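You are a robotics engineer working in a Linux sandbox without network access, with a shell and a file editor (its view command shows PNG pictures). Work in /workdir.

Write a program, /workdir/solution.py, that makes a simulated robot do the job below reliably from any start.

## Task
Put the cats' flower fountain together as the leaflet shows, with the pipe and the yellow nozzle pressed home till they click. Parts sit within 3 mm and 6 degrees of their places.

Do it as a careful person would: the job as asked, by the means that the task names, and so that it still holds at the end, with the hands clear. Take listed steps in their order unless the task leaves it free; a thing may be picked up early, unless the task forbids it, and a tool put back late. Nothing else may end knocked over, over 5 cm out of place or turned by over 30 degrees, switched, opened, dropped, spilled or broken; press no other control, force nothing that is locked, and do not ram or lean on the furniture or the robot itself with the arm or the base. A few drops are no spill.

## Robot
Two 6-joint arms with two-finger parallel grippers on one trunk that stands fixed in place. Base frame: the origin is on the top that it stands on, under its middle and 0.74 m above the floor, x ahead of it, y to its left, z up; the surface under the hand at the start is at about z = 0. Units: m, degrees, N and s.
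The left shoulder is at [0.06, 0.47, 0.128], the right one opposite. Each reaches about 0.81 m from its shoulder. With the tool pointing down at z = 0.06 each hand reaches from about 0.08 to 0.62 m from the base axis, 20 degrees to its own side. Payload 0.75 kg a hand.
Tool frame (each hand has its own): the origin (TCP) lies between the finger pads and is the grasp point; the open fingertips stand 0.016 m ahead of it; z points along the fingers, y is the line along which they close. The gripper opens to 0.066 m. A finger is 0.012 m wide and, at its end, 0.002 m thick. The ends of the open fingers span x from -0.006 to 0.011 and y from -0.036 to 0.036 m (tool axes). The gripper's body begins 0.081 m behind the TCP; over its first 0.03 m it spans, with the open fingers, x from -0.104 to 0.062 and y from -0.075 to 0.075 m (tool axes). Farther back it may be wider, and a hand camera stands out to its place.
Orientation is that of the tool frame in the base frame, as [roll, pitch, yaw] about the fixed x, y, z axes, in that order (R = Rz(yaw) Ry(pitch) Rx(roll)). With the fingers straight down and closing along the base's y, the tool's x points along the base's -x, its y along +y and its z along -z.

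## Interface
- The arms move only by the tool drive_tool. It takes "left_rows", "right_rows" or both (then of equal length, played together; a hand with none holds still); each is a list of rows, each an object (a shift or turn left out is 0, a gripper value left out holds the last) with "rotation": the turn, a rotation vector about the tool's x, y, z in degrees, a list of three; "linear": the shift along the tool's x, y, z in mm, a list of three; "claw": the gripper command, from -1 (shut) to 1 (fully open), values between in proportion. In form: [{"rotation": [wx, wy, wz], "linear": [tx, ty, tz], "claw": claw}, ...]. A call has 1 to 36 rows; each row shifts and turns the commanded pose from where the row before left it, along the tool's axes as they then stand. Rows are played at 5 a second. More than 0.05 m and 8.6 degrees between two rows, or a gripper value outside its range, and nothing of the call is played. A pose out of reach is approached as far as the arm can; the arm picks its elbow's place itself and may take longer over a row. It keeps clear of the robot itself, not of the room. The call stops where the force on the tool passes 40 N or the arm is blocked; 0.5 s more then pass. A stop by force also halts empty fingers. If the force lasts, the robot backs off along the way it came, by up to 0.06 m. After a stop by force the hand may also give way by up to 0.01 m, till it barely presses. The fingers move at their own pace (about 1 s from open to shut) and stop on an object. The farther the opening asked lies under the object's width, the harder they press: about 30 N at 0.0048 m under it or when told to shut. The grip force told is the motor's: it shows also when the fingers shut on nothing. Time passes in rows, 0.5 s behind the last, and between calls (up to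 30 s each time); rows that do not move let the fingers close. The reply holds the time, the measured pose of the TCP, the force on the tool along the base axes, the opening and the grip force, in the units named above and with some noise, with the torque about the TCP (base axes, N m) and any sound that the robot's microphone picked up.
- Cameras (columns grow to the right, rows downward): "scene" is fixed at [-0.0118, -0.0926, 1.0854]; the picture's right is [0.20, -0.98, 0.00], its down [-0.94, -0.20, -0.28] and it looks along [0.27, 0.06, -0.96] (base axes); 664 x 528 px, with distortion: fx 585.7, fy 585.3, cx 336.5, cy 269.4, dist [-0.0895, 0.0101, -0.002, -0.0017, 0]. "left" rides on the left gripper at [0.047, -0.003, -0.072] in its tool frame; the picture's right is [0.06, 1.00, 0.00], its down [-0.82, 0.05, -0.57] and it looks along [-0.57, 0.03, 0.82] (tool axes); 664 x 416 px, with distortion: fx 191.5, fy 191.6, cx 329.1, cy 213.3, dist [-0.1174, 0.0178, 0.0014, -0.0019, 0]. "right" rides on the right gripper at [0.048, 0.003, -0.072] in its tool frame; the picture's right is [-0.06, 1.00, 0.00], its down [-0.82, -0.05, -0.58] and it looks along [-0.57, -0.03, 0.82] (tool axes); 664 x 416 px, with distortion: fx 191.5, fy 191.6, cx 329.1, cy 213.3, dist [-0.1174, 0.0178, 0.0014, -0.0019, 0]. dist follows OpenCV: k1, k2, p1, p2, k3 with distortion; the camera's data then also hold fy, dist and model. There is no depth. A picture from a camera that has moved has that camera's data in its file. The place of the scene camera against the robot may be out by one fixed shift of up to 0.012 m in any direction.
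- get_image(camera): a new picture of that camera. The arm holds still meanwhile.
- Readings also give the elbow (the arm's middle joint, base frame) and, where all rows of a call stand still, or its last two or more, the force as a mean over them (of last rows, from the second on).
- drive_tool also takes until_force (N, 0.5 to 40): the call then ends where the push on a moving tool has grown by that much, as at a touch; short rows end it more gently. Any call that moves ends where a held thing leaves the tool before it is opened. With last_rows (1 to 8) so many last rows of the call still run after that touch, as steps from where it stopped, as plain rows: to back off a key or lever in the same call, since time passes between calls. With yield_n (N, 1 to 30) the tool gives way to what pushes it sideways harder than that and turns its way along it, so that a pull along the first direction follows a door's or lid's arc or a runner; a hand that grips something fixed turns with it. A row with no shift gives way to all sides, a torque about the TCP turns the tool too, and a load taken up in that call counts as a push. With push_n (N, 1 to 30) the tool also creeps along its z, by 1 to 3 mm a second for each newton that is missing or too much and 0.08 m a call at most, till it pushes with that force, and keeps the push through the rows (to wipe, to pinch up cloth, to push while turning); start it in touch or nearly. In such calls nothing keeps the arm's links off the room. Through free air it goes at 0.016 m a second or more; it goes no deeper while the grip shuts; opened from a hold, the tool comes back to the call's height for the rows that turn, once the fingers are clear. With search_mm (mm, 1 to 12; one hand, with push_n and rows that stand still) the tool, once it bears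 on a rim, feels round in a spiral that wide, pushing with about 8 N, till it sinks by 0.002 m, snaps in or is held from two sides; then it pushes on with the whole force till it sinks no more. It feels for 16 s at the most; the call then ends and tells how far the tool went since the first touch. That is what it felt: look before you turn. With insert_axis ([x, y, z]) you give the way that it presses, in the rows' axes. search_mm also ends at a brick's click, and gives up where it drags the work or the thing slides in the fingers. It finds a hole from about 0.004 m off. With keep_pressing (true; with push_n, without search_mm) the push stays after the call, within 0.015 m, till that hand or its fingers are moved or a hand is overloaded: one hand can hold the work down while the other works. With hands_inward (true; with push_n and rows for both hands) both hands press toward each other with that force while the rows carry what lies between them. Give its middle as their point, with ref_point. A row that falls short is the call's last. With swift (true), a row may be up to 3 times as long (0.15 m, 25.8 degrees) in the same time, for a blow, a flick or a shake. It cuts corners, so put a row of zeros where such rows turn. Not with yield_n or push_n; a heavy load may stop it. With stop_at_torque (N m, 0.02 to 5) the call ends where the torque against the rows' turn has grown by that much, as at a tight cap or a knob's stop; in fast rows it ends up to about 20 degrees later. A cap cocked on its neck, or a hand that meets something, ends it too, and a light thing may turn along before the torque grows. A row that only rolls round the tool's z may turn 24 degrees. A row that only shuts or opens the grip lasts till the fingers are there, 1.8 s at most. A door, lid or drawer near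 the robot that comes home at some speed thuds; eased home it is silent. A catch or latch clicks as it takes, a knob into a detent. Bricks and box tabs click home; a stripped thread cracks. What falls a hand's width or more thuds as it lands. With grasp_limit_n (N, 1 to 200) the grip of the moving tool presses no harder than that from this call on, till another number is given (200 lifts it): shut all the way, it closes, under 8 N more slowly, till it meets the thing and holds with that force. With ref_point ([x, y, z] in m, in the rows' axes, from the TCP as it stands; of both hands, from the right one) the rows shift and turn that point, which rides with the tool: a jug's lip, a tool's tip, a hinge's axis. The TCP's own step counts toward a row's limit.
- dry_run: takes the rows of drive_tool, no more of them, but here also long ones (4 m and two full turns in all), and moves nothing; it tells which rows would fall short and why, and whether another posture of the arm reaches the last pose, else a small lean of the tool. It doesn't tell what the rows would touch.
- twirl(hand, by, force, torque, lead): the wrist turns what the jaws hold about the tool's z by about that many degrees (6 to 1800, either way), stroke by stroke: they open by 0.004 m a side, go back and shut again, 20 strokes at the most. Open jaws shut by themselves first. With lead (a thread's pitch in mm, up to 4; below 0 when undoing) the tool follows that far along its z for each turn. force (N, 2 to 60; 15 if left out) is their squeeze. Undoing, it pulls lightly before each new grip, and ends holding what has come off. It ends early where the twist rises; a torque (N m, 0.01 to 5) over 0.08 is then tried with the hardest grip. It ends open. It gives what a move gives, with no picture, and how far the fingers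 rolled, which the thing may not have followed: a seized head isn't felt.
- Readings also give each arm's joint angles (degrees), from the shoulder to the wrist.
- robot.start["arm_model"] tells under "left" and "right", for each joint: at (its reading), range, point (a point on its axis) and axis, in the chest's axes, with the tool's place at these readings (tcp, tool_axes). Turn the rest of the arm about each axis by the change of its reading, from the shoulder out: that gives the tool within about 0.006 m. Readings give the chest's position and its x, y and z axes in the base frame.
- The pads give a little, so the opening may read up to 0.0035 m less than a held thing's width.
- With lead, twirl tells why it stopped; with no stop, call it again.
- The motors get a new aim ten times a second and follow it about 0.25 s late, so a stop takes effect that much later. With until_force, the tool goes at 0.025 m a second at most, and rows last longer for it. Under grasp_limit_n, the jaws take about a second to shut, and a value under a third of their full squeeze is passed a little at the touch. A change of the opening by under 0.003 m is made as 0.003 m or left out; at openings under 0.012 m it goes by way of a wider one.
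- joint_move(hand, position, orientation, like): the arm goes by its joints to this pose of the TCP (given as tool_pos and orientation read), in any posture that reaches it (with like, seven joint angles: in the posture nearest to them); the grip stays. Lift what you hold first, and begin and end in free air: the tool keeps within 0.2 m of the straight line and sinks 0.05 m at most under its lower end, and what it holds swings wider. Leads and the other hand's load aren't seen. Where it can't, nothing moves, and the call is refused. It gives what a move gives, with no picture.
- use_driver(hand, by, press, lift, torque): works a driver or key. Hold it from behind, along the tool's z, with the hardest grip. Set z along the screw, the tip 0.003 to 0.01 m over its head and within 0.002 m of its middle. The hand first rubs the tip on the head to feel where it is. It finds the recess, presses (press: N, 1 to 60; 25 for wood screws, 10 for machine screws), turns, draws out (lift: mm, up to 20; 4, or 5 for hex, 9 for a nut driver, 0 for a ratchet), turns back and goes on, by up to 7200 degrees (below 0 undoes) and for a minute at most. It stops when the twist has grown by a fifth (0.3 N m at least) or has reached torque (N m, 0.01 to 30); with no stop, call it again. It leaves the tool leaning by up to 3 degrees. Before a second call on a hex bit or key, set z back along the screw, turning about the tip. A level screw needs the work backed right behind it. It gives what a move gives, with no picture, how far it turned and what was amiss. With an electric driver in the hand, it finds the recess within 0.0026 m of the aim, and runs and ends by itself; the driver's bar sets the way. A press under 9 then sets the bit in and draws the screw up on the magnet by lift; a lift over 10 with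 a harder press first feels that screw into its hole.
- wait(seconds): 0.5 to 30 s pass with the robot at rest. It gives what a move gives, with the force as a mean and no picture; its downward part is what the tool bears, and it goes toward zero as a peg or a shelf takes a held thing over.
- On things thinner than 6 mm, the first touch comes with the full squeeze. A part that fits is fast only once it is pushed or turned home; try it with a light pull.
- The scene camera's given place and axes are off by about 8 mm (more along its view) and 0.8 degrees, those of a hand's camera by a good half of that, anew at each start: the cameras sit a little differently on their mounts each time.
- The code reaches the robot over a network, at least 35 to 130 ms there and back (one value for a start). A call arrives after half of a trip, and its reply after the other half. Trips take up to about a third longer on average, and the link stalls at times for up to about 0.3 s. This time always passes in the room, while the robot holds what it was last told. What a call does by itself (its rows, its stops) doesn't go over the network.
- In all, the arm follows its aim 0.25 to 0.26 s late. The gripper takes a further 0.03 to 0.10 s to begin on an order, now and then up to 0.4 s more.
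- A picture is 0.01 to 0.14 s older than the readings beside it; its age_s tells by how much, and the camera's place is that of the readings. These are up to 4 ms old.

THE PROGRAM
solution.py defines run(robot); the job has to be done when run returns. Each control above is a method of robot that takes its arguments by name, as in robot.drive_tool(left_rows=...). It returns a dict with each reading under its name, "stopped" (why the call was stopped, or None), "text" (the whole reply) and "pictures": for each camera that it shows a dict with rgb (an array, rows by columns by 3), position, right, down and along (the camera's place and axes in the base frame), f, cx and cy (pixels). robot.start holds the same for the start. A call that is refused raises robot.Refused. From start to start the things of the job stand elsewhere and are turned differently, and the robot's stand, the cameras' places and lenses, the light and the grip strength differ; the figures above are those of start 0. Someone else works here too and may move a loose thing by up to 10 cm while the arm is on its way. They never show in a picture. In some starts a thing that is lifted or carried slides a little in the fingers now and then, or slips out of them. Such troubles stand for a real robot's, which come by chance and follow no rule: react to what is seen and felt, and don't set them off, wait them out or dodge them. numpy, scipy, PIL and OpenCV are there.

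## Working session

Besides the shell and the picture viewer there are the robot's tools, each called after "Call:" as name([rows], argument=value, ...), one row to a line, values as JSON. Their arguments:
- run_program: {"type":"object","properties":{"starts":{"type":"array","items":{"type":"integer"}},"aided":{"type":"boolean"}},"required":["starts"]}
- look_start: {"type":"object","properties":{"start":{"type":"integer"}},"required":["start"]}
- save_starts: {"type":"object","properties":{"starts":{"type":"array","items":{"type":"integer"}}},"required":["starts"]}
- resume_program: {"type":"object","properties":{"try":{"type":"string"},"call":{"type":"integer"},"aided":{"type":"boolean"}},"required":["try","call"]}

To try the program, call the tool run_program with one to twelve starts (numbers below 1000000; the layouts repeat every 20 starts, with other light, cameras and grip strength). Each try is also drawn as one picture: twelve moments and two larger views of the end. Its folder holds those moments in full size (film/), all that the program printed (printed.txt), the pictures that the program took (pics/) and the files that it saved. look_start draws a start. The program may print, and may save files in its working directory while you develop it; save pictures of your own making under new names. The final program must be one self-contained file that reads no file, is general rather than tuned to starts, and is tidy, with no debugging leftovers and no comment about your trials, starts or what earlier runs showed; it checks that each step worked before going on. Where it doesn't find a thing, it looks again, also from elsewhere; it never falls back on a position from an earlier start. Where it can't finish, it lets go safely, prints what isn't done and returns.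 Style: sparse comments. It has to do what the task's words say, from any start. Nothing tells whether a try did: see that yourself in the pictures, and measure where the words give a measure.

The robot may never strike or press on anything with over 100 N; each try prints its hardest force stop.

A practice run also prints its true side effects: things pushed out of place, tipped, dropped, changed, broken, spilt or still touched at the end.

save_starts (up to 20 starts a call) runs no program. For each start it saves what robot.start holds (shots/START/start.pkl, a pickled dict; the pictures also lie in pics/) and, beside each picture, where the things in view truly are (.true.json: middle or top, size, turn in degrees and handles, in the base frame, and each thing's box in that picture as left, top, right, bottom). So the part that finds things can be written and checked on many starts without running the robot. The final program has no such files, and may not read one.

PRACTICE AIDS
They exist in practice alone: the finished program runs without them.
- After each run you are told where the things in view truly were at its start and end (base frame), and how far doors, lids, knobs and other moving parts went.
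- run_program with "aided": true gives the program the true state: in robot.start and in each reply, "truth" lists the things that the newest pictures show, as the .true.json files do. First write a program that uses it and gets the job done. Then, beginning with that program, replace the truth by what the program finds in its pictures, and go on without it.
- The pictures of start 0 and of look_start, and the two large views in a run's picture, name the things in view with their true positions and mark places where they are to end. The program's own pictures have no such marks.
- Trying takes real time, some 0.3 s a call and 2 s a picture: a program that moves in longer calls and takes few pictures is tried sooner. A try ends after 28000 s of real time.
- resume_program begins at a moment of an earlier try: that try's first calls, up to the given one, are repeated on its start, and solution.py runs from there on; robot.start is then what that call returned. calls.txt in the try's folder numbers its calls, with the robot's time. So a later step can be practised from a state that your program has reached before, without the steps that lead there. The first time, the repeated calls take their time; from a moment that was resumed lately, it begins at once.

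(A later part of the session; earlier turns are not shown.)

```bash
cd /workdir && cat src/p2_vision.py src/p5_plan.py
```

```text
# ---------------------------------------------------------------- pictures

# Brightness and two colour differences; those count double, since shadows hardly change them.
TONES = np.array([(0.58, 0.58, 0.58), (1.4, 0, -1.4), (0.8, -1.6, 0.8)], np.float32).T


def sample(image, uv, mode=cv2.INTER_LINEAR):
    uv = uv.astype(np.float32)
    return cv2.remap(image, uv[..., 0], uv[..., 1], mode, borderMode=cv2.BORDER_REPLICATE)


def likeness(rgb, key):
    """How much each colour is the key's, so that it falls across an edge from inside to outside."""
    log = np.log(rgb.clip(0) + 10)
    green = log[..., 1]
    if KEYS[key] in ('dark', 'light'):
        return green * (-1.6 if KEYS[key] == 'dark' else 1.6)
    mean, stray = COLOURS[KEYS[key]]
    parts = (log[..., 0] - green, log[..., 2] - green, green)
    return np.exp(-0.5 * sum(((part - m) / s) ** 2 for part, m, s in zip(parts, mean, stray)))


def faces(edges, poses):
    """For each pose of a shape before a camera: which of its edges are turned so that they show."""
    eye = -(poses[:, None, :3, 3] @ poses[:, :3, :3])[:, 0]
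    return np.all([eye @ edges[:, k:k + 3].T > (edges[:, k:k + 3] * edges[:, :3]).sum(1) for k in (6, 9)], 0)


class Picture:
    def __init__(self, shot):
        self.rgb = cv2.GaussianBlur(shot['rgb'].astype(np.float32), (0, 0), 0.6)
        self.focal, self.centre = np.array([shot['f'], shot['fy']]), np.array([shot['cx'], shot['cy']])
        self.lens = np.array(shot['dist'], float)
        axes = np.column_stack([shot['right'], shot['down'], shot['along']])
        self.pose = pose(Rotation.from_matrix(axes).as_matrix(), np.array(shot['position']) * 1000)
        self.clear = np.zeros(self.rgb.shape[:2], np.uint8)
        self.clear[3:-3, 3:-3] = 1
        self.cache = {}

    def sure(self, part, merit=0.52):
        return part in self.seen and self.seen[part].merit > merit

    def project(self, points):
        depth = np.maximum(points[..., 2], 1)
        x, y = (points[..., 0] / depth).clip(-2.6, 2.6), (points[..., 1] / depth).clip(-2.6, 2.6)
        k1, k2, p1, p2, k3 = self.lens.tolist()
        r = x * x + y * y
        gain = 1 + r * (k1 + r * (k2 + r * k3))
        u = x * gain + 2 * p1 * x * y + p2 * (r + 2 * x * x)
        v = y * gain + 2 * p2 * x * y + p1 * (r + 2 * y * y)
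        return np.stack([u, v], -1) * self.focal + self.centre

    def rays(self, uv):
        flat = cv2.undistortPointsIter(((uv - self.centre) / self.focal)[:, None], np.eye(3), self.lens,
                                       None, None, (cv2.TERM_CRITERIA_COUNT, 40, 0))
        return np.column_stack([flat[:, 0], np.ones(len(uv))])

    def mask_fingers(self, tool, width):
        rows, columns = self.clear.shape
        for side in (1, -1):
            end, inner, outer = finger_lines(width, side)
            uv = self.project(carry(tool, np.array([outer.mean(0), end[0], end[1], inner[1]])))
            border = columns if uv[0, 0] > uv[1, 0] else 0
            corners = np.vstack([uv, [uv[3, 0], rows], [border, rows], [border, uv[0, 1] - 4]]).astype(np.int32)
            cv2.fillPoly(self.clear, [corners], 0)
            cv2.polylines(self.clear, [corners], True, 0, 7)

    def shows(self, points):
        uv = self.project(points).round().astype(int).clip(0, np.array(self.clear.shape[::-1]) - 1)
        return (self.clear[uv[..., 1], uv[..., 0]] > 0) & (points[..., 2] > 15)

    def trace(self, points, tangents):
        """Edge points in the picture, and their outward normals there."""
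        uv = self.project(points)
        along = self.project(points + 0.2 * tangents) - uv
        return uv, along[..., ::-1] * (-1, 1) / np.sqrt((along ** 2).sum(-1, keepdims=True) + 1e-12)

    def likeness(self, key):
        if key not in self.cache:
            self.cache[key] = likeness(self.rgb, key)
        return self.cache[key]

    def slope(self, key, blur):
        if (key, blur) not in self.cache:
            soft = cv2.GaussianBlur(self.likeness(key), (0, 0), blur)
            scale = -2.5 * np.hypot(blur, 1) / 8
            self.cache[key, blur] = cv2.merge([cv2.Sobel(soft, -1, k, 1 - k, scale=scale) for k in (1, 0)])
        return self.cache[key, blur]

    def grain(self, blur):
        """The direction of the edges round each pixel, as a doubled angle."""
        if ('grain', blur) not in self.cache:
            u, v = (cv2.Sobel(self.rgb @ TONES, -1, k, 1 - k, scale=1 / 8) for k in (1, 0))
            uu, vv, uv = (u * u).sum(2), (v * v).sum(2), (u * v).sum(2)
            field = cv2.merge([uu - vv, 2 * uv]) / (uu + vv + 16 ** 2)[..., None]
            self.cache['grain', blur] = cv2.GaussianBlur(field, (0, 0), blur) * np.float32(np.hypot(blur, 2) / 2)
        return self.cache['grain', blur]

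    def scores(self, edges, poses, blur):
        """For each pose of a shape before the camera: how well its edges meet the picture's."""
        R, t = poses[:, :3, :3].astype(np.float32), poses[:, None, :3, 3].astype(np.float32)
        edges = edges.astype(np.float32)
        points, tangents = edges[:, 0:3] @ R.transpose(0, 2, 1) + t, edges[:, 3:6] @ R.transpose(0, 2, 1)
        facing = faces(edges, poses)
        uv, normals = self.trace(points, tangents)
        u, v, grain = normals[..., 0], normals[..., 1], sample(self.grain(blur), uv)
        score = 0.25 * (grain[..., 0] * (u * u - v * v) + grain[..., 1] * 2 * u * v).clip(-0.4, 1)
        for key in set(edges[:, 12].astype(int)) - {KEYS.index('any')}:
            some = edges[:, 12] == key
            score[:, some] += (sample(self.slope(key, blur), uv[:, some]) * normals[:, some]).sum(-1).clip(-0.1, 0.35)
        return (score * (facing & self.shows(points))).sum(1) / (facing.sum(1) + 3)

    def find_edges(self, uv, normals, keys, reach):
        """For each normal: where the picture's edge lies on it, how much that counts, and if one could show."""
        steps = np.arange(-reach - 2, reach + 2.1, 0.5)
        line = uv[:, None] + steps[None, :, None] * normals[:, None]
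        aside = (normals[:, ::-1] * (1, -1))[:, None]
        left, middle, right = (sample(self.rgb, line + k * aside, cv2.INTER_CUBIC) for k in (-1, 0, 1))
        rgb, steps = (left + middle + right) / 3, steps[4:-4]
        slope = norm((rgb[:, 5:-3] - rgb[:, 3:-5]) @ TONES, axis=2) + 1e-6
        square = (2 - 1.5 * norm((right - left)[:, 4:-4] @ TONES, axis=2) / slope).clip(0, 1)
        brightest = rgb[:, 4:-4].max(2)
        strong = (slope / (4 + 0.03 * brightest) - 0.5).clip(0, 1)
        suits = np.ones_like(slope)
        for key in set(keys.astype(int)) - {KEYS.index('any')}:
            like = likeness(rgb[keys == key], key)
            least = 0 if KEYS[key] in ('dark', 'light') else 0.4
            suits[keys == key] = (least + (like[:, 1:-7] - like[:, 7:-1]) / 0.25).clip(least / 2, 1)
        weight = np.zeros_like(slope)
        weight[:, 1:-1] = (slope[:, 1:-1] >= slope[:, 2:]) & (slope[:, 1:-1] > slope[:, :-2])
        weight *= square * strong * suits
        i, j = np.arange(len(uv)), (weight * slope ** 0.3 * np.exp(-(steps / reach) ** 2)).argmax(1).clip(1, len(steps) - 2)
        a, b, c = slope[i, j - 1], slope[i, j], slope[i, j + 1]
        offset = steps[j] + 0.25 * (a - c) / np.minimum(a - 2 * b + c, -1e-6)
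        blind = (rgb[:, 4:-4].min((1, 2)) > 225) | (brightest.max(1) < 45)
        return offset.clip(-reach, reach), weight[i, j], ~blind


class Fit:
    """A shape's pose before a camera, refined from `start` by its edges under a Gaussian prior."""

    def __init__(self, picture, visible, start, expected, covariance):
        self.pose, self.quality, self.count, self.merit, self.surprise = start, 0, 0, 0, 0
        prior = np.linalg.inv(covariance)
        for reach in (4, 3, 2, 2):
            edges = visible(self.pose)
            if len(edges) < 12:
                return
            uv, normals = picture.trace(carry(self.pose, edges[:, :3]), edges[:, 3:6] @ self.pose[:3, :3].T)
            offset, weight, lit = picture.find_edges(uv, normals, edges[:, 12], reach)
            found = uv + offset[:, None] * normals
            # Points closer together than a few pixels don't err independently.
            share = min(1.0, 2 * np.pi * np.sqrt(uv.var(0).sum()) / (2.5 * len(uv)))
            for _ in range(2):
                points = carry(self.pose, edges[:, :3])
                here = picture.project(points)
                miss = ((found - here) * normals).sum(1)
                pull = np.column_stack([((picture.project(points + 0.01 * axis) - here) * normals).sum(1) * 100
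                                        for axis in self.pose[:3, :3].T])
                J = np.column_stack([pull, np.cross(edges[:, :3], pull)])
                w = share * (weight * edges[:, 13]) ** 2 / (1 + (miss / (0.2 * reach)) ** 2) / 0.4 ** 2
                # Blur moves all edges of one kind outward or inward a little.
                kinds = edges[:, 12:13] == np.unique(edges[:, 12])
                blurred = (kinds.T * w) / (kinds.T @ w + 1 / 0.25 ** 2)[:, None]
                weighted = (J - kinds @ (blurred @ J)).T * w
                self.information, force = weighted @ J, weighted @ miss
                error = as_twist(inv(expected) @ self.pose)
                change = np.linalg.solve(self.information + prior, force - prior @ error)
                self.pose = self.pose @ as_pose(change)
                self.force = force - self.information @ change
        near = abs(miss) < 0.65 + 0.25 * picture.focal[0] / norm(points, axis=1)
        self.edges, self.met = edges, near * (weight / 0.7).clip(0, 1)
        counts = edges[:, 13] * np.maximum(lit, self.met)
        self.quality, self.count = self.met @ edges[:, 13] / (counts.sum() + 1), counts.sum()
        self.merit, self.surprise = self.quality * self.count / (self.count + 10), np.sqrt(error @ prior @ error)


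# ---------------------------------------------------------------- estimation

class Frame:
    """A pose against a parent frame, with six places in the filter for its error."""

    def __init__(self, belief, parent, T, sigma):
        self.belief, self.parent, self.T = belief, parent, T
        self.slot = belief.add(self, sigma)

    def locate(self):
        """The pose in the world, and the twist that each error of the filter gives it."""
        W, J = self.parent.locate() if self.parent else (ONE, np.zeros((6, len(self.belief.P))))
        W = W @ self.T
        J[:, self.slot] += adjoint(W)
        return W, J

    @property
    def world(self):
        return self.parent.world @ self.T if self.parent else self.T

    def against(self, other):
        (W, J), (V, K) = self.locate(), other.locate() if other else (ONE, 0)
        return inv(V) @ W, adjoint(inv(W)) @ (J - K)

    def correct(self, change):
        self.T = self.T @ as_pose(change)

    def loosen(self, sigma, axes=None):
        root = np.diag(sigma) if axes is None else adjoint(axes) * sigma
        self.belief.P[self.slot, self.slot] += root @ root.T

    def reset(self, parent, T, sigma):
        self.parent, self.T = parent, T
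        self.belief.P[self.slot], self.belief.P[:, self.slot] = 0, 0
        self.loosen(sigma)

    def move(self, T):
        A = np.eye(len(self.belief.P))
        A[self.slot, self.slot] = adjoint(inv(T))
        self.T, self.belief.P = self.T @ T, A @ self.belief.P @ A.T

    def attach(self, parent):
        T, H = self.against(parent)
        A = np.eye(len(self.belief.P))
        A[self.slot] = H
        self.parent, self.T, self.belief.P = parent, T, A @ self.belief.P @ A.T


class Belief:
    def __init__(self):
        self.P, self.frames = np.zeros((0, 0)), []

    def add(self, frame, sigma):
        count = len(self.P)
        self.P = np.pad(self.P, (0, len(sigma)))
        self.P[count:, count:] = np.diag(np.square(sigma))
        self.frames.append(frame)
        return slice(count, len(self.P))

    def expect(self, frame, camera):
        T, H = frame.against(camera)
        return T, H @ self.P @ H.T

    def fuse(self, frame, camera, measured, information, force, floor):
        done = np.zeros(len(self.P))
        for _ in range(3):
            T, H = frame.against(camera)
            gain = self.P @ H.T @ np.linalg.inv(information @ (H @ self.P @ H.T + floor) + np.eye(6))
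            change = gain @ (force - information @ (as_twist(inv(measured) @ T) - H @ done)) - done
            done += change
            for each in self.frames:
                each.correct(change[each.slot])
        self.P = self.P - gain @ information @ H @ self.P
        self.P = (self.P + self.P.T) / 2

    def constrain(self, frame, other, T, information):
        self.fuse(frame, other, T, information, np.zeros(6), np.zeros((6, 6)))


class Part(Frame):
    # How far a part may have gone unnoticed, by its state; if held, in the tool's axes.
    PLAY = {'loose': spread(6, 0.5, 0.3, 5), 'put': spread(3, 4, 4, 4), 'seated': spread(0.7, 0.3, 0.7, 1),
            'held': np.array([3, 0.7, 3, 2 * DEG, 5 * DEG, 3 * DEG])}

    def __init__(self, belief, name):
        super().__init__(belief, None, ONE, np.zeros(6))
        self.name, self.shape, self.known, self.state = name, SHAPES[name], False, 'loose'
        self.origin, self.grasp, self.dropped, self.shunned = None, None, False, []

    @property
    def root(self):
        return self.parent.root if isinstance(self.parent, Part) else self

    @property
    def there(self):
        return self.known and self.root.known

    @property
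    def middle(self):
        return carry(self.world, self.shape.middle)

    def unsettle(self):
        axes = inv(self.T) @ shift(z=8) if self.state == 'held' else inv(self.world) @ shift(*self.middle)
        self.loosen(self.PLAY[self.state], axes)

    def flatten(self):
        """Takes the part to lie flat on one of its faces, if it nearly does."""
        up = self.world[2, :3]
        face = max((rest[2, :3] for rest in self.shape.rests), key=lambda face: face @ up)
        if norm(face - up) * self.shape.size < 5:
            information = np.pad((np.eye(3) - np.outer(up, up)) / (0.3 * DEG) ** 2, (3, 0))
            self.belief.constrain(self, None, self.world @ pose(spin(np.cross(face, up)), 0), information)


# ---------------------------------------------------------------- planning

DOWN = turn(Y, 180)
ROUND = range(0, 360, 15)
LEANS = (-10, 0, 10, 20, 30, 38, 45)
ALL_LEANS = sorted({*LEANS, *range(-180, 180, 15), -52, -38, 52, 142})
# The parts that click home, and how far above their places they may bear before that.
CLICKING = {'pipe': 5, 'nozzle': 11}

# Heights of the grip on the part, the best first, and its width by the hand's yaw.
GRIPS = {
    'pump': ((24,), {0: 34, 90: 40, 180: 34, 270: 40}),
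    'sponge': ((26,), {0: 34, 90: 22, 180: 34, 270: 22}),
    'pipe': ((38, 52, 66, 82), dict.fromkeys(ROUND, 12)),
    'holder': ((21,), dict.fromkeys(ROUND, 27)),
    'filter': ((19.5,), {0: 27, 90: 13, 180: 27, 270: 13}),
    'cover': ((22,), dict.fromkeys(ROUND, 38)),
    'flower': ((15,), dict.fromkeys(range(0, 360, 60), 50)),
    'nozzle': ((12,), dict.fromkeys(ROUND, 21.6)),
}
# The robot's trunk and shoulders, and the room behind the work, where the leaflet stands.
TRUNK = disc(50, (0, 900))
FIXTURES = [TRUNK, *[disc(r, (0, h), at=(68, y)) for y in (470, -470) for r, h in ((105, 90), (55, 200))],
            Block((100, 900), 0, (0, 60), at=(625, 0)), Block((100, 900), 0, (0, 280), at=(660, 0))]


class Grasp:
    """A way to hold a part; `depth` is how far the fingertips reach past the place that they grip."""

    def __init__(self, part, height, yaw, lean, depth):
        heights, widths = GRIPS[part.name]
        self.height, self.yaw, self.lean, self.depth, self.width = height, yaw, lean, depth, widths[yaw]
        self.opening, self.squeeze = min(66, self.width + 6 + depth), 8 if part.name == 'sponge' else 200
        self.sound = depth == 8 and lean in LEANS and not (part.name == 'sponge' and yaw % 180)
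        self.cost = (height - heights[0]) / 12 + (8 - depth)
        self.pad = np.array([2.5, 0, 16 - depth])
        self.T = shift(z=height) @ turn(Z, yaw) @ turn(Y, -lean) @ DOWN @ shift(*-self.pad)

    def dip(self, part, place):
        """How far the hand reaches below the part."""
        hand = hand_points(self.opening)
        return part.shape.lowest(place) - (carry(place @ self.T, hand)[:, 2] + 0.09 * (hand[:, 2] - 20)).min()

    def suits(self, part, place):
        """Whether the hand comes from above and stays over what the part lies on."""
        tool, slack = place @ self.T, 6 * (part.state == 'held' and self is part.grasp)
        return tool[2, 2] < -0.45 and abs(tool[2, 1]) < 0.4 and self.dip(part, place) < slack


class Planner:
    def __init__(self, arms, parts):
        self.arms, self.parts = arms, parts

    def others(self, part):
        return [other for other in self.parts if other.known and other is not part and other.state != 'held']

    def clearance(self, points, part):
        gaps = [block.distance(points).min() for block in FIXTURES] + [points[:, 2].min() + 2]
        for other in self.others(part):
            local = carry(inv(other.world), points)
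            near = local[norm(local - other.shape.middle, axis=1) < other.shape.size + 15]
            if len(near):
                gaps.append(other.shape.distance(near).min())
            if other.name == 'tray':
                # Other people's things may stand beyond it.
                y = other.world[1, 3]
                gaps.append(np.maximum(abs(y) + 168 - np.sign(y) * points[:, 1], points[:, 2] - 90).min())
        return min(gaps)

    def ceiling(self, part):
        """The height above which a load passes over everything."""
        return max([carry(other.world, other.shape.hull)[:, 2].max() for other in self.others(part)] + [105]) + 18

    def above(self, part, place, hold):
        """The tool's pose over a place, when it has the pose `hold` on the part."""
        lowest = min(part.shape.lowest(place), carry(place @ hold, hand_points(66))[:, 2].min() + 10)
        return shift(z=max(25, self.ceiling(part) - lowest)) @ place @ hold

    def cost(self, arm, part, grasp, place):
        """How awkward it is to hold the part at this place and above it."""
        tool = place @ grasp.T
        q, room = arm.angles(tool)
        if room < 3 or (room := min(room, arm.angles(self.above(part, place, grasp.T))[1])) < 3:
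            return np.inf
        gap = self.clearance(carry(tool, hand_points(grasp.opening)), part)
        if gap < 1.5 or TRUNK.distance(arm.links(tool, q)).min() < 25:
            return np.inf
        askew = (180 - tilt_of(tool)) / 25 + 20 * abs(tool[2, 1]) + abs(q[[3, 5]]) @ (0.02, 0.005) / DEG
        return max(0, 30 - room) ** 2 / 60 + max(0, 10 - gap) ** 2 / 10 + askew + grasp.cost

    @staticmethod
    def dislike(arm, part, grasp):
        return sum(25 for other, T in part.shunned if other is arm and apart(T, grasp.T) < 30)

    @staticmethod
    def grasps(part, anyhow):
        ways = itertools.product(*GRIPS[part.name], *((ALL_LEANS, (8, 5, 3)) if anyhow else (LEANS, [8])))
        grasps = {way: Grasp(part, *way) for way in ways}
        return {way: g for way, g in grasps.items() if part.shape.distance(carry(g.T, hand_points(g.opening))).min() > 0.5}

    def depots(self, part, rest):
        """Free places where a part can be put down."""
        places = (shift(x, y) @ turn(Z, yaw) @ rest
                  for x, y, yaw in itertools.product(range(150, 300, 30), range(-200, 201, 40), range(0, 360, 30)))
        free = [place for place in places if self.clearance(carry(place, part.shape.hull) + 3 * Z, part) > 4.9]
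        if part.state == 'held' and rest is ONE and tilt_of(part.origin) < 3:
            free.append(part.origin)
        return free

    def plan(self, part, seat):
        """An arm, a grasp, where to take the part, and whether that is its seat or a place to take it anew."""
        awkward = tilt_of(part.world) > 7 or part.state == 'held' and not part.grasp.sound
        for anyhow in (False, True)[bool(awkward):]:
            cost, *plan = self.cheapest(part, seat, self.grasps(part, anyhow))
            if cost < (np.inf if anyhow else 45):
                return plan
        if part.state != 'held':
            raise Trouble(f'no hand can take the {part.name} to its place')
        arm = self.arms[part is self.arms[1].load]
        part.shunned.append((arm, part.grasp.T))
        return arm, part.grasp, part.origin, False

    def cheapest(self, part, seat, grasps):
        turns = range(0, 360, part.shape.period or 15)

        def put(arm, grasp, place):
            if grasp.sound or part.name in CLICKING and abs(grasp.lean) <= 60:
                return self.cost(arm, part, grasp, place) + self.dislike(arm, part, grasp) + 10 * (not grasp.sound)
            return np.inf

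        @functools.cache
        def put_square(arm, way):
            return put(arm, grasps[way], seat) if way in grasps else np.inf

        def finish(arm, g):
            return min(put_square(arm, (g.height, (g.yaw + yaw) % 360, g.lean, g.depth)) for yaw in turns)

        if part.state == 'held':
            arm = self.arms[part is self.arms[1].load]
            part.grasp.T, picks = inv(part.T), {(arm, part.grasp): 4}
            options = [(put(arm, part.grasp, place), arm, part.grasp, place, True)
                       for place in (seat @ turn(Z, yaw) for yaw in turns)]
        else:
            picks = {(arm, g): self.cost(arm, part, g, part.world) + self.dislike(arm, part, g)
                     for g in grasps.values() if g.suits(part, part.world) for arm in self.arms}
            picks = {pick: cost for pick, cost in picks.items() if cost < np.inf}
            options = [(cost + finish(*pick), *pick, seat, True) for pick, cost in picks.items()]
        best = min(options, key=lambda option: option[0], default=(np.inf,))
        # The pipe is never stood on the table, where it would topple.
        for rest in part.shape.rests[part.name == 'pipe':]:
            firsts = [pick for pick in picks if pick[1].suits(part, rest)]
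            if not firsts:
                continue
            first = min(firsts, key=picks.get)
            if picks[first] + (8 if rest is ONE else 16) > best[0]:
                continue
            seconds = {(arm, g): finish(arm, g) for g in grasps.values() if g.suits(part, rest) for arm in self.arms}
            if rest is not ONE and part.name != 'pipe':
                righter = [other for other in part.shape.rests if other[2, 2] > rest[2, 2] + 0.1]
                seconds = {(arm, g): min(cost, 20 - 30 * rest[2, 2].clip(None, 0) + g.cost) + 8
                           for (arm, g), cost in seconds.items() if any(g.suits(part, other) for other in righter)}
            second = min(seconds, key=seconds.get, default=None)
            detour = picks[first] + seconds.get(second, np.inf) + 8
            lift = shift(z=max(0, first[1].dip(part, rest)))
            for place in self.depots(part, rest) if detour < best[0] else []:
                cost = detour + self.cost(first[0], part, first[1], lift @ place)
                if cost < best[0]:
                    cost += self.cost(second[0], part, second[1], place)
                if cost < best[0]:
                    best = (cost, *first, lift @ place, False)
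        return best

    def gap(self, arm, tool, busy):
        """The gap between an arm with its tool at this pose and some balls."""
        centres, radii = arm.balls(tool, arm.angles(tool)[0])
        return (cdist(centres, busy[0]) - radii[:, None] - busy[1]).min()

    def lookout(self, arm, target, busy, slant, side=0):
        """A pose from which a hand sees the target from about this slant and side without being in the way."""
        bearing = np.arctan2(*(target - arm.joints.shoulder)[1::-1]) / DEG
        best = (np.inf, None)
        for aside, pitch, distance in itertools.product(range(-45, 46, 15), (-8, 0, 8, 16), (210, 240, 280, 330)):
            view = shift(*target) @ turn(Z, bearing + aside) @ turn(Y, -slant - pitch) @ shift(z=distance)
            tool = view @ turn(Y, 14) @ DOWN @ shift(*-arm.mount[:3, 3])
            cost = distance / 20 + abs(aside - side) / 15 + abs(pitch) / 6
            if (cost < best[0] and tool[2, 3] > self.ceiling(None) + 20 and arm.angles(tool)[1] > 8
                    and self.gap(arm, tool, busy) > 30 and self.clearance(carry(tool, hand_points(66)), None) > 30):
                best = (cost, tool)
        return best[1]
```

```bash
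cd /workdir && cat src/p3_arm.py; ls runs | tail -30; cat dev/tr.sh
```

```text
# ---------------------------------------------------------------- arms

class Joints(Frame):
    """The joints of an arm. Its errors are six offsets and the sag of the middle four."""

    def __init__(self, belief, start, name):
        model, chest = start['arm_model'][name], np.array(start['chest position']) * 1000
        used = [0, 1, 3, 4, 5, 6]
        self.zero, self.limits = np.array(model['at'])[used] * DEG, np.array(model['range'])[used] * DEG
        self.points, self.axes = np.array(model['point'])[used] * 1000 + chest, np.array(model['axis'])[used]
        self.axes /= norm(self.axes, axis=1)[:, None]
        self.tool = pose(Rotation.from_matrix(np.transpose(model['tool_axes'])).as_matrix(),
                         np.array(model['tcp']) * 1000 + chest)
        self.shoulder, self.wrist = self.points[1], carry(inv(self.tool), self.points[4])
        self.upper, self.fore = self.points[2] - self.shoulder, self.points[4] - self.points[2]
        self.error = np.array([0, 0, 0, 0, 0, 0, -0.4, -1, 0, 0]) * DEG
        self.q = self.zero
        base = Frame(belief, None, ONE, spread(4, 4, 0.35, 0.35))
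        super().__init__(belief, base, self.tool, np.array([1, 1, 2, 2.5, 2.5, 2.5, 0.6, 0.8, 0.5, 0.5]) * DEG)

    def forward(self, q):
        """The tool's pose, and the twist of each joint."""
        T, twists = ONE, np.zeros((6, 6))
        for k, (point, axis) in enumerate(zip(self.points, self.axes)):
            twists[3:, k] = T[:3, :3] @ axis
            twists[:3, k] = skew(carry(T, point)) @ twists[3:, k]
            R = spin(axis * (q[k] - self.zero[k]))
            T = T @ pose(R, point - R @ point)
        return T @ self.tool, twists

    def inverse(self, T):
        """The joint angles with the elbow up and the wrist bent down, and how near to a limit they are."""
        axes, q = self.axes, np.zeros(6)
        target = carry(T, self.wrist) - self.shoulder
        a, b = norm(self.upper), norm(self.fore)
        bend = np.arccos(np.clip((target @ target - a * a - b * b) / (2 * a * b), -1, 0.9999))
        q[2] = bend - angle_about(axes[2], self.upper, self.fore)
        q[0] = angle_about(axes[0], skew(axes[1]) @ Z, target)
        R = spin(axes[0] * q[0])
        q[1] = angle_about(axes[1], self.upper + spin(axes[2] * q[2]) @ self.fore, R.T @ target)
        R = (R @ spin(axes[1] * (q[1] + q[2]))).T @ T[:3, :3] @ self.tool[:3, :3].T
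        fore, last = self.fore / b, axes[5] * np.sign(axes[5] @ self.tool[:3, 2])
        q[4] = np.arccos(np.clip(fore @ R @ last, -1, 1)) - angle_about(axes[4], fore, last)
        q[3] = angle_about(axes[3], spin(axes[4] * q[4]) @ last, R @ last)
        R = (spin(axes[3] * q[3]) @ spin(axes[4] * q[4])).T @ R
        q[5] = angle_about(axes[5], self.tool[:3, 0], R @ self.tool[:3, 0])
        q = wrap(q + self.zero, 2 * np.pi)
        room = np.minimum(q - self.limits[:, 0], self.limits[:, 1] - q).min()
        return q, min(room, bend - 12 * DEG, q[4] - 12 * DEG, 100 * DEG - abs(q[3])) / DEG

    def bent(self, q):
        T, twists = self.forward(q)
        lever = (twists[:3] + skew(T[:3, 3]).T @ twists[3:])[2] / 400
        spring = np.hstack([np.eye(6), np.diag(lever)[:, 1:5]])
        T, twists = self.forward(q + spring @ self.error)
        return T, twists @ spring

    def set(self, q):
        self.q = q
        self.T, self.twists = self.bent(q)

    def correct(self, change):
        self.error = self.error + change
        self.set(self.q)

    def locate(self):
        W, J = self.parent.locate()
        J[:, self.slot] += adjoint(W) @ self.twists
        return W @ self.T, J


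def between(A, B, t):
    change = as_twist(inv(A) @ B)
    return pose(A[:3, :3] @ spin(change[3:] * t), A[:3, 3] + t * (B[:3, 3] - A[:3, 3]))


def row(A, B):
    change = as_twist(inv(A) @ B)
    return {'linear': change[:3].tolist(), 'rotation': (change[3:] / DEG).tolist()}


class Arm:
    PLAY = np.array([0.3, 0.55, 0.5, 0.1, 0.1, 0.3]) * DEG
    STIFFNESS = np.array([250, 250, 300, 75, 75, 30]) * 1000.0
    DRIFT = spread(0.35, 0.35, 0.1, 0.1)

    def __init__(self, robot, belief, name, on_reply):
        self.robot, self.name, self.on_reply = robot, name, on_reply
        self.joints = Joints(belief, robot.start, name)
        self.tool = Frame(belief, self.joints, ONE, self.DRIFT)
        self.side = np.sign(self.joints.shoulder[1])
        self.read(robot.start)
        self.aim, self.bias = self.joints.q, np.zeros(6)
        self.mount = inv(self.reading) @ Picture(robot.start['pictures'][name]).pose
        self.camera = Frame(belief, self.tool, self.mount, spread(3.5, 3.5, 0.4, 0.4))
        self.camera.name, self.camera.arm = name, self
        self.load = None

    def read(self, reply):
        get = lambda key: np.array(reply[f'{self.name}_{key}'])
        self.width, self.force = float(get('width')) * 1000, get('force')
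        self.now_at(pose(Rotation.from_euler('xyz', get('orientation'), degrees=True).as_matrix(),
                         get('tool_pos') * 1000))

    def now_at(self, reading):
        """Takes a reading; what the arm's model leaves unexplained changes as it moves."""
        before, self.reading = self.joints.T, reading
        self.joints.set(self.joints.inverse(reading)[0])
        keep = np.exp(-apart(before, self.joints.T) / 150)
        P, slot = self.tool.belief.P, self.tool.slot
        P[slot] *= keep
        P[:, slot] *= keep
        self.tool.T = as_pose(keep * as_twist(self.tool.T))
        self.tool.loosen(self.DRIFT * np.sqrt(1 - keep ** 2))

    def doubt(self):
        self.joints.loosen(np.full(10, 0.25 * DEG))
        self.camera.loosen(spread(0.5, 0.5, 0.1, 0.1))
        self.tool.loosen(spread(1, 1, 0.3, 0.3))

    def angles(self, goal):
        """The joint readings at which the tool truly has this pose, and their room to the limits."""
        goal = inv(self.joints.parent.world) @ goal @ inv(self.tool.T)
        reading = goal @ inv(self.joints.T) @ self.reading
        for _ in range(3):
            q, room = self.joints.inverse(reading)
            reading = goal @ inv(self.joints.bent(q)[0]) @ self.joints.forward(q)[0]
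        return self.joints.inverse(reading)

    def links(self, tool, q):
        joints = self.joints
        change = (q - joints.zero)[:, None] * joints.axes
        elbow = joints.shoulder + spin(change[0]) @ spin(change[1]) @ joints.upper
        corners = [joints.shoulder, elbow, carry(tool, joints.wrist), carry(tool, -125 * Z)]
        return np.linspace(corners[:-1], corners[1:], 8).reshape(-1, 3)

    def balls(self, tool=None, q=None):
        """Centres and radii of balls that cover the hand and the arm."""
        tool, q = (self.tool.world, self.joints.q) if tool is None else (tool, q)
        hand, links = hand_points(self.width), self.links(tool, q)
        radii = np.interp(hand[:, 2], (-80, 16), (13, 2.5))
        return np.vstack([carry(tool, hand), links]), np.concatenate([radii, np.full(len(links), 45)])

    def lowest(self, tool):
        hand = carry(tool, hand_points(self.width))[:, 2].min()
        return min(hand, self.load.shape.lowest(tool @ self.load.T)) if self.load else hand

    def drive(self, rows, **options):
        for first in range(0, len(rows), 36):
            reply = self.robot.drive_tool(**{self.name + '_rows': rows[first:first + 36]}, **options)
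            self.on_reply(reply)
            if 'out of reach' in reply['text']:
                reply = dict(reply, stopped='out of reach')
            if reply['stopped']:
                self.aim = self.joints.q
                break
        return reply

    def steer(self, aims):
        """Gives the motors these joint angles as their aims, one after the other."""
        rows, before = [], self.joints.forward(self.aim)[0]
        for self.aim in aims:
            after = self.joints.forward(self.aim)[0]
            change = as_twist(inv(before) @ after)
            count = int(max(norm(change[:3]) / 45, norm(change[3:]) / (8.3 * DEG))) + 1
            poses = [between(before, after, k / count) for k in range(count + 1)]
            rows += [row(a, b) for a, b in zip(poses, poses[1:])]
            before = after
        return self.drive(rows + [{}, {}])

    def follow(self, path, touching=False, gain=None):
        """Moves through joint angles, leading each joint by its friction's play."""
        start = here = self.joints.q
        slack, aims = np.zeros(6), []
        for q in path:
            moving = abs(q - here) > 0.04 * DEG
            slack = np.where(moving, np.sign(q - here) * self.PLAY, slack)
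            here = np.where(moving, q, here)
            aims.append(here + slack + self.bias)
        reply = self.steer(aims)
        if not reply['stopped'] and not touching:
            # Near its own body the robot holds the hand back without a word.
            if apart(self.joints.forward(here)[0], self.reading) > 28 and self.force[2] < 12:
                self.aim = self.joints.q + self.bias
                return dict(reply, stopped='held back')
            gain = gain or np.interp(abs(here - start).max() / DEG, (1, 15), (0.4, 1))
            self.bias = np.clip(self.bias + gain * (here - self.joints.q), -2 * DEG, 2 * DEG)
        return reply

    def slide(self, goal, pace=8, **options):
        """Moves the tool along a straight line, by about `pace` a row."""
        start = self.tool.world
        count = int(apart(start, goal) / pace) + 1
        return self.follow([self.angles(between(start, goal, (k + 1) / count))[0] for k in range(count)], **options)

    def stroke(self, goal, gain):
        """Draws back from a pose and comes down to it, each joint always from the same side."""
        back = self.angles(shift(z=7) @ goal)[0] + np.array([0.7, 0, 0, 0, 0, 0.8]) * DEG
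        near, last = (self.angles(shift(z=height) @ goal)[0] for height in (3, 0))
        self.follow([back, back, (back + near) / 2, near, (near + last) / 2, last], gain=gain)

    def press(self, start, enough, most=32):
        """Presses down ever harder, and keeps the tool under its pose `start` against its urge to swerve."""
        lead, first = self.bias.copy(), self.tool.world[2, 3]
        for force in range(9, 50, 3):
            T, twists = self.joints.forward(self.joints.q)
            sag = (twists[:3] + skew(T[:3, 3]).T @ twists[3:])[2] / self.STIFFNESS
            q = self.angles(shift(z=self.tool.world[2, 3] - start[2, 3]) @ start)[0]
            lead += (q - self.joints.q) * (0.2, 0, 0, 0.6, 0.6, 0.3)
            reply = self.steer([q + lead - force * sag] * 2)
            if enough() or reply['stopped'] or self.force[2] > most or first - self.tool.world[2, 3] > 12:
                break
        self.relax()

    def relax(self):
        """Stops pressing."""
        self.steer(np.linspace(self.aim, self.joints.q + self.bias, 3)[1:])

    def feel(self):
        """Feels round for a hole under the load."""
        self.drive([{}] * 5, push_n=4, search_mm=4, insert_axis=(-self.tool.world[2, :3]).tolist())
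        self.aim = self.joints.q

    def settle(self, goal, within=1.0, point=np.zeros(3), tries=3):
        for _ in range(tries):
            miss = carry(self.tool.world, point) - carry(goal, point)
            if norm(miss * (1, 1, 0.6)) < within and norm(as_twist(inv(goal) @ self.tool.world)[3:]) < within * DEG:
                break
            self.slide(goal)

    def route(self, start, goal):
        """Poses on the way: the wrist goes straight while the tool turns, and nothing dips."""
        joints = self.joints
        q0, q1 = joints.inverse(start)[0], joints.inverse(goal)[0]
        turns = (q1 - q0)[[0, 5]] @ np.sign(joints.axes[[0, 5], 2]) / DEG
        yaw = turns + wrap(yaw_of(goal @ inv(start)) - turns)
        wrists = carry(start, joints.wrist), carry(goal, joints.wrist)
        length = max(norm(wrists[1] - wrists[0]) / 32, norm(goal[:3, 3] - start[:3, 3]) / 32, abs(yaw) / 5.5,
                     norm(as_twist(inv(start) @ goal)[3:]) / (5.5 * DEG))
        poses = []
        for t in np.linspace(0, 1, int(length) + 4)[1:]:
            t = t - 0.4 * np.sin(2 * np.pi * t) / (2 * np.pi)
            T = turn(Z, t * yaw) @ between(start, turn(Z, -yaw) @ goal, t)
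            T = pose(T[:3, :3], wrists[0] + t * (wrists[1] - wrists[0]) - T[:3, :3] @ joints.wrist)
            dip = (1 - t) * self.lowest(start) + t * self.lowest(goal) - self.lowest(T)
            poses.append(shift(z=max(0, dip)) @ T)
        return poses

    def travel(self, goal):
        return self.follow([self.angles(T)[0] for T in self.route(self.tool.world, goal)])

    def grip(self, width, squeeze=200):
        self.drive([{'claw': float(np.clip(width / 33 - 1, -1, 1))}, {}, {}], grasp_limit_n=squeeze)
021_start140
021_start141
022_start144
022_start145
022_start146
022_start147
022_start148
022_start149
022_start150
022_start151
023_start152
023_start153
023_start154
023_start155
023_start156
023_start157
023_start158
023_start159
023_start160
023_start161
024_start162
024_start163
024_start164
024_start165
024_start166
024_start167
024_start168
024_start169
024_start170
024_start171
#!/bin/bash
# tr.sh run from to keep-regex : trace lines by call number, only the fits of the named parts
python3 - "$@" <<'P'
import sys,re,glob
run=glob.glob('/workdir/runs/'+sys.argv[1])[0]; a,b=int(sys.argv[2]),int(sys.argv[3]); keep=sys.argv[4].split(',') if len(sys.argv)>4 else None; n=0
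for l in open(run+'/trace.txt'):
    m=re.match(r'#(\d+)',l)
    if m: n=int(m.group(1))
    if not a<=n<=b or re.match(r'(left|right|chest)',l): continue
    if keep: l=re.sub(r' (bas|pum|spo|pip|hol|fil|cov|flo|noz)[:!][\d./]+(\([^)]*\))?',lambda m:m.group(0) if m.group(1) in keep else '',l)
    l=re.sub(r"'insert_axis': \[[^]]*\]",'',l).replace("; the commanded pose is now the measured one",'').replace("{'grasp_limit_n': 200}",'grip'); l=re.sub(r"'stopped in row[^}]*","",l); l=re.sub(r' +',' ',l).replace('[ ','[')
    print(l.rstrip()[:300])
P
```

```bash
cd /workdir && grep -n "==" runs/024_start168/trace.txt | grep -v "align\|insert" | tail -50; cat dev/sum.py | head -50
```

```text
1362:== plan nozzle [375.3 -25.5 126.0]/-1 call 949
1363:== set_down nozzle left [ 273.9   73.2   16.0]/-150 call 949
1368:== release left None call 953
1375:== advance -> False
1376:== advance nozzle call 959
1377:== fetch nozzle call 959
1378:== plan nozzle [375.3 -25.6 126.0]/-1 call 959
1393:== plan nozzle [375.3 -25.6 126.0]/-1 call 973
1394:== set_down nozzle left [150.0  -7.8  16.9]/180 call 973
1399:== release left None call 977
1406:== advance -> False
1407:== advance nozzle call 983
1408:== fetch nozzle call 983
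1409:== plan nozzle [375.3 -25.6 126.0]/-1 call 983
1428:== plan nozzle [375.3 -25.5 126.0]/-1 call 1001
1429:== set_down nozzle right [ 150.0   32.2   16.0]/180 call 1001
1434:== release right None call 1005
1441:== advance -> False
1442:== advance nozzle call 1011
1443:== fetch nozzle call 1011
1444:== plan nozzle [375.3 -25.6 126.0]/-1 call 1011
1454:== TROUBLE in fetch the nozzle is not where it was
1455:== TROUBLE in advance the nozzle is not where it was
1456:== advance nozzle call 1020
1457:== recover nozzle call 1020
1461:== confirm nozzle call 1022
1490:== confirm -> True
1491:== fetch nozzle call 1030
1492:== plan nozzle [375.3 -25.6 126.0]/-1 call 1030
1509:== plan nozzle [375.3 -25.6 126.0]/-1 call 1046
1510:== put nozzle left call 1046
1675:== TROUBLE in put the nozzle does not go in
1676:== TROUBLE in advance the nozzle does not go in
1677:== advance nozzle call 1176
1678:== plan nozzle [375.3 -25.6 126.0]/-1 call 1176
1679:== set_down nozzle left [210.0 -80.0   0.0]/60 call 1176
1686:== release left None call 1182
1693:== advance -> False
1694:== advance nozzle call 1188
1695:== fetch nozzle call 1188
1696:== plan nozzle [375.3 -25.7 126.0]/-1 call 1188
1712:== plan nozzle [375.3 -25.7 126.0]/-1 call 1203
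1713:== put nozzle right call 1203
1827:== TROUBLE in put the nozzle does not go in
1828:== TROUBLE in advance the nozzle does not go in
1829:== advance nozzle call 1278
1830:== plan nozzle [375.3 -25.7 126.0]/-1 call 1278
1831:== set_down nozzle right [203.8 -76.7   4.1]/55 call 1278
1838:== release right None call 1284
1845:== advance -> False
# sum.py 'glob': one block per run: attempts per part, troubles, final truth errors
import sys,re,glob,pickle,numpy as np
NAMES={'fountain basin':'basin','fountain pump':'pump','intake sponge':'sponge','filter holder':'holder','carbon filter':'filter','fountain cover':'cover','fountain flower':'flower','riser pipe':'pipe','yellow nozzle':'nozzle'}
for run in sorted(glob.glob('/workdir/runs/'+sys.argv[1])):
    out=run.split('start')[-1]+':'; n=0; F=0
    for l in open(run+'/trace.txt'):
        m=re.match(r'#(\d+)',l)
        if m: n=int(m.group(1))
        w=l.split()
        if l.startswith('== advance ->'): pass
        elif l.startswith('== advance'): out+=' |%s@%s'%(w[2][:3],w[-1])
        elif l.startswith('== plan ->') and 'fetching' in locals() and fetching: out+=' '+re.sub(r'\[(.).*?,g(\(.*?\)).*',r'\1\2',w[3]); fetching=False
        elif l.startswith('== fetch') and 'call' in l: fetching=True
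        elif l.startswith('== insert') and 'call' in l: out+=' i'
        elif l.startswith('   miss'): out+='.'
        elif l.startswith('== set_down') and 'call' in l: out+=' DOWN'
        elif l.startswith('== recover') and 'call' in l: out+=' RECOVER%d'%n
        elif l.startswith('== INJECT'): out+=' DROP'
        elif l.startswith('== confirm ->'): out+=' c'+w[-1][0]
        elif l.startswith('== find_fountain') and 'call' in l: out+=' ADRIFT%d'%n
        elif l.startswith('== seated -> False'): out+=' UNSEATED%d'%n
        elif l.startswith('== TROUBLE in advance'): out+=' T%d<%s>'%(n,' '.join(w[4:])[-34:])
        elif l.startswith('Traceback'): out+=' CRASH'
        elif m and ' t' in l[:8]:
            if ' feel ' in l: out+=' feel'
            if 'HEARD' in l: out+=' %s(%s)'%(l.split('HEARD ')[1].strip(),re.search(r'F \[.*?(-?[\d.]+)\]',l).group(1))
            if 'stopped' in l and ' feel ' not in l: out+=' STOP%d'%n
    print(out,'end',n)
```

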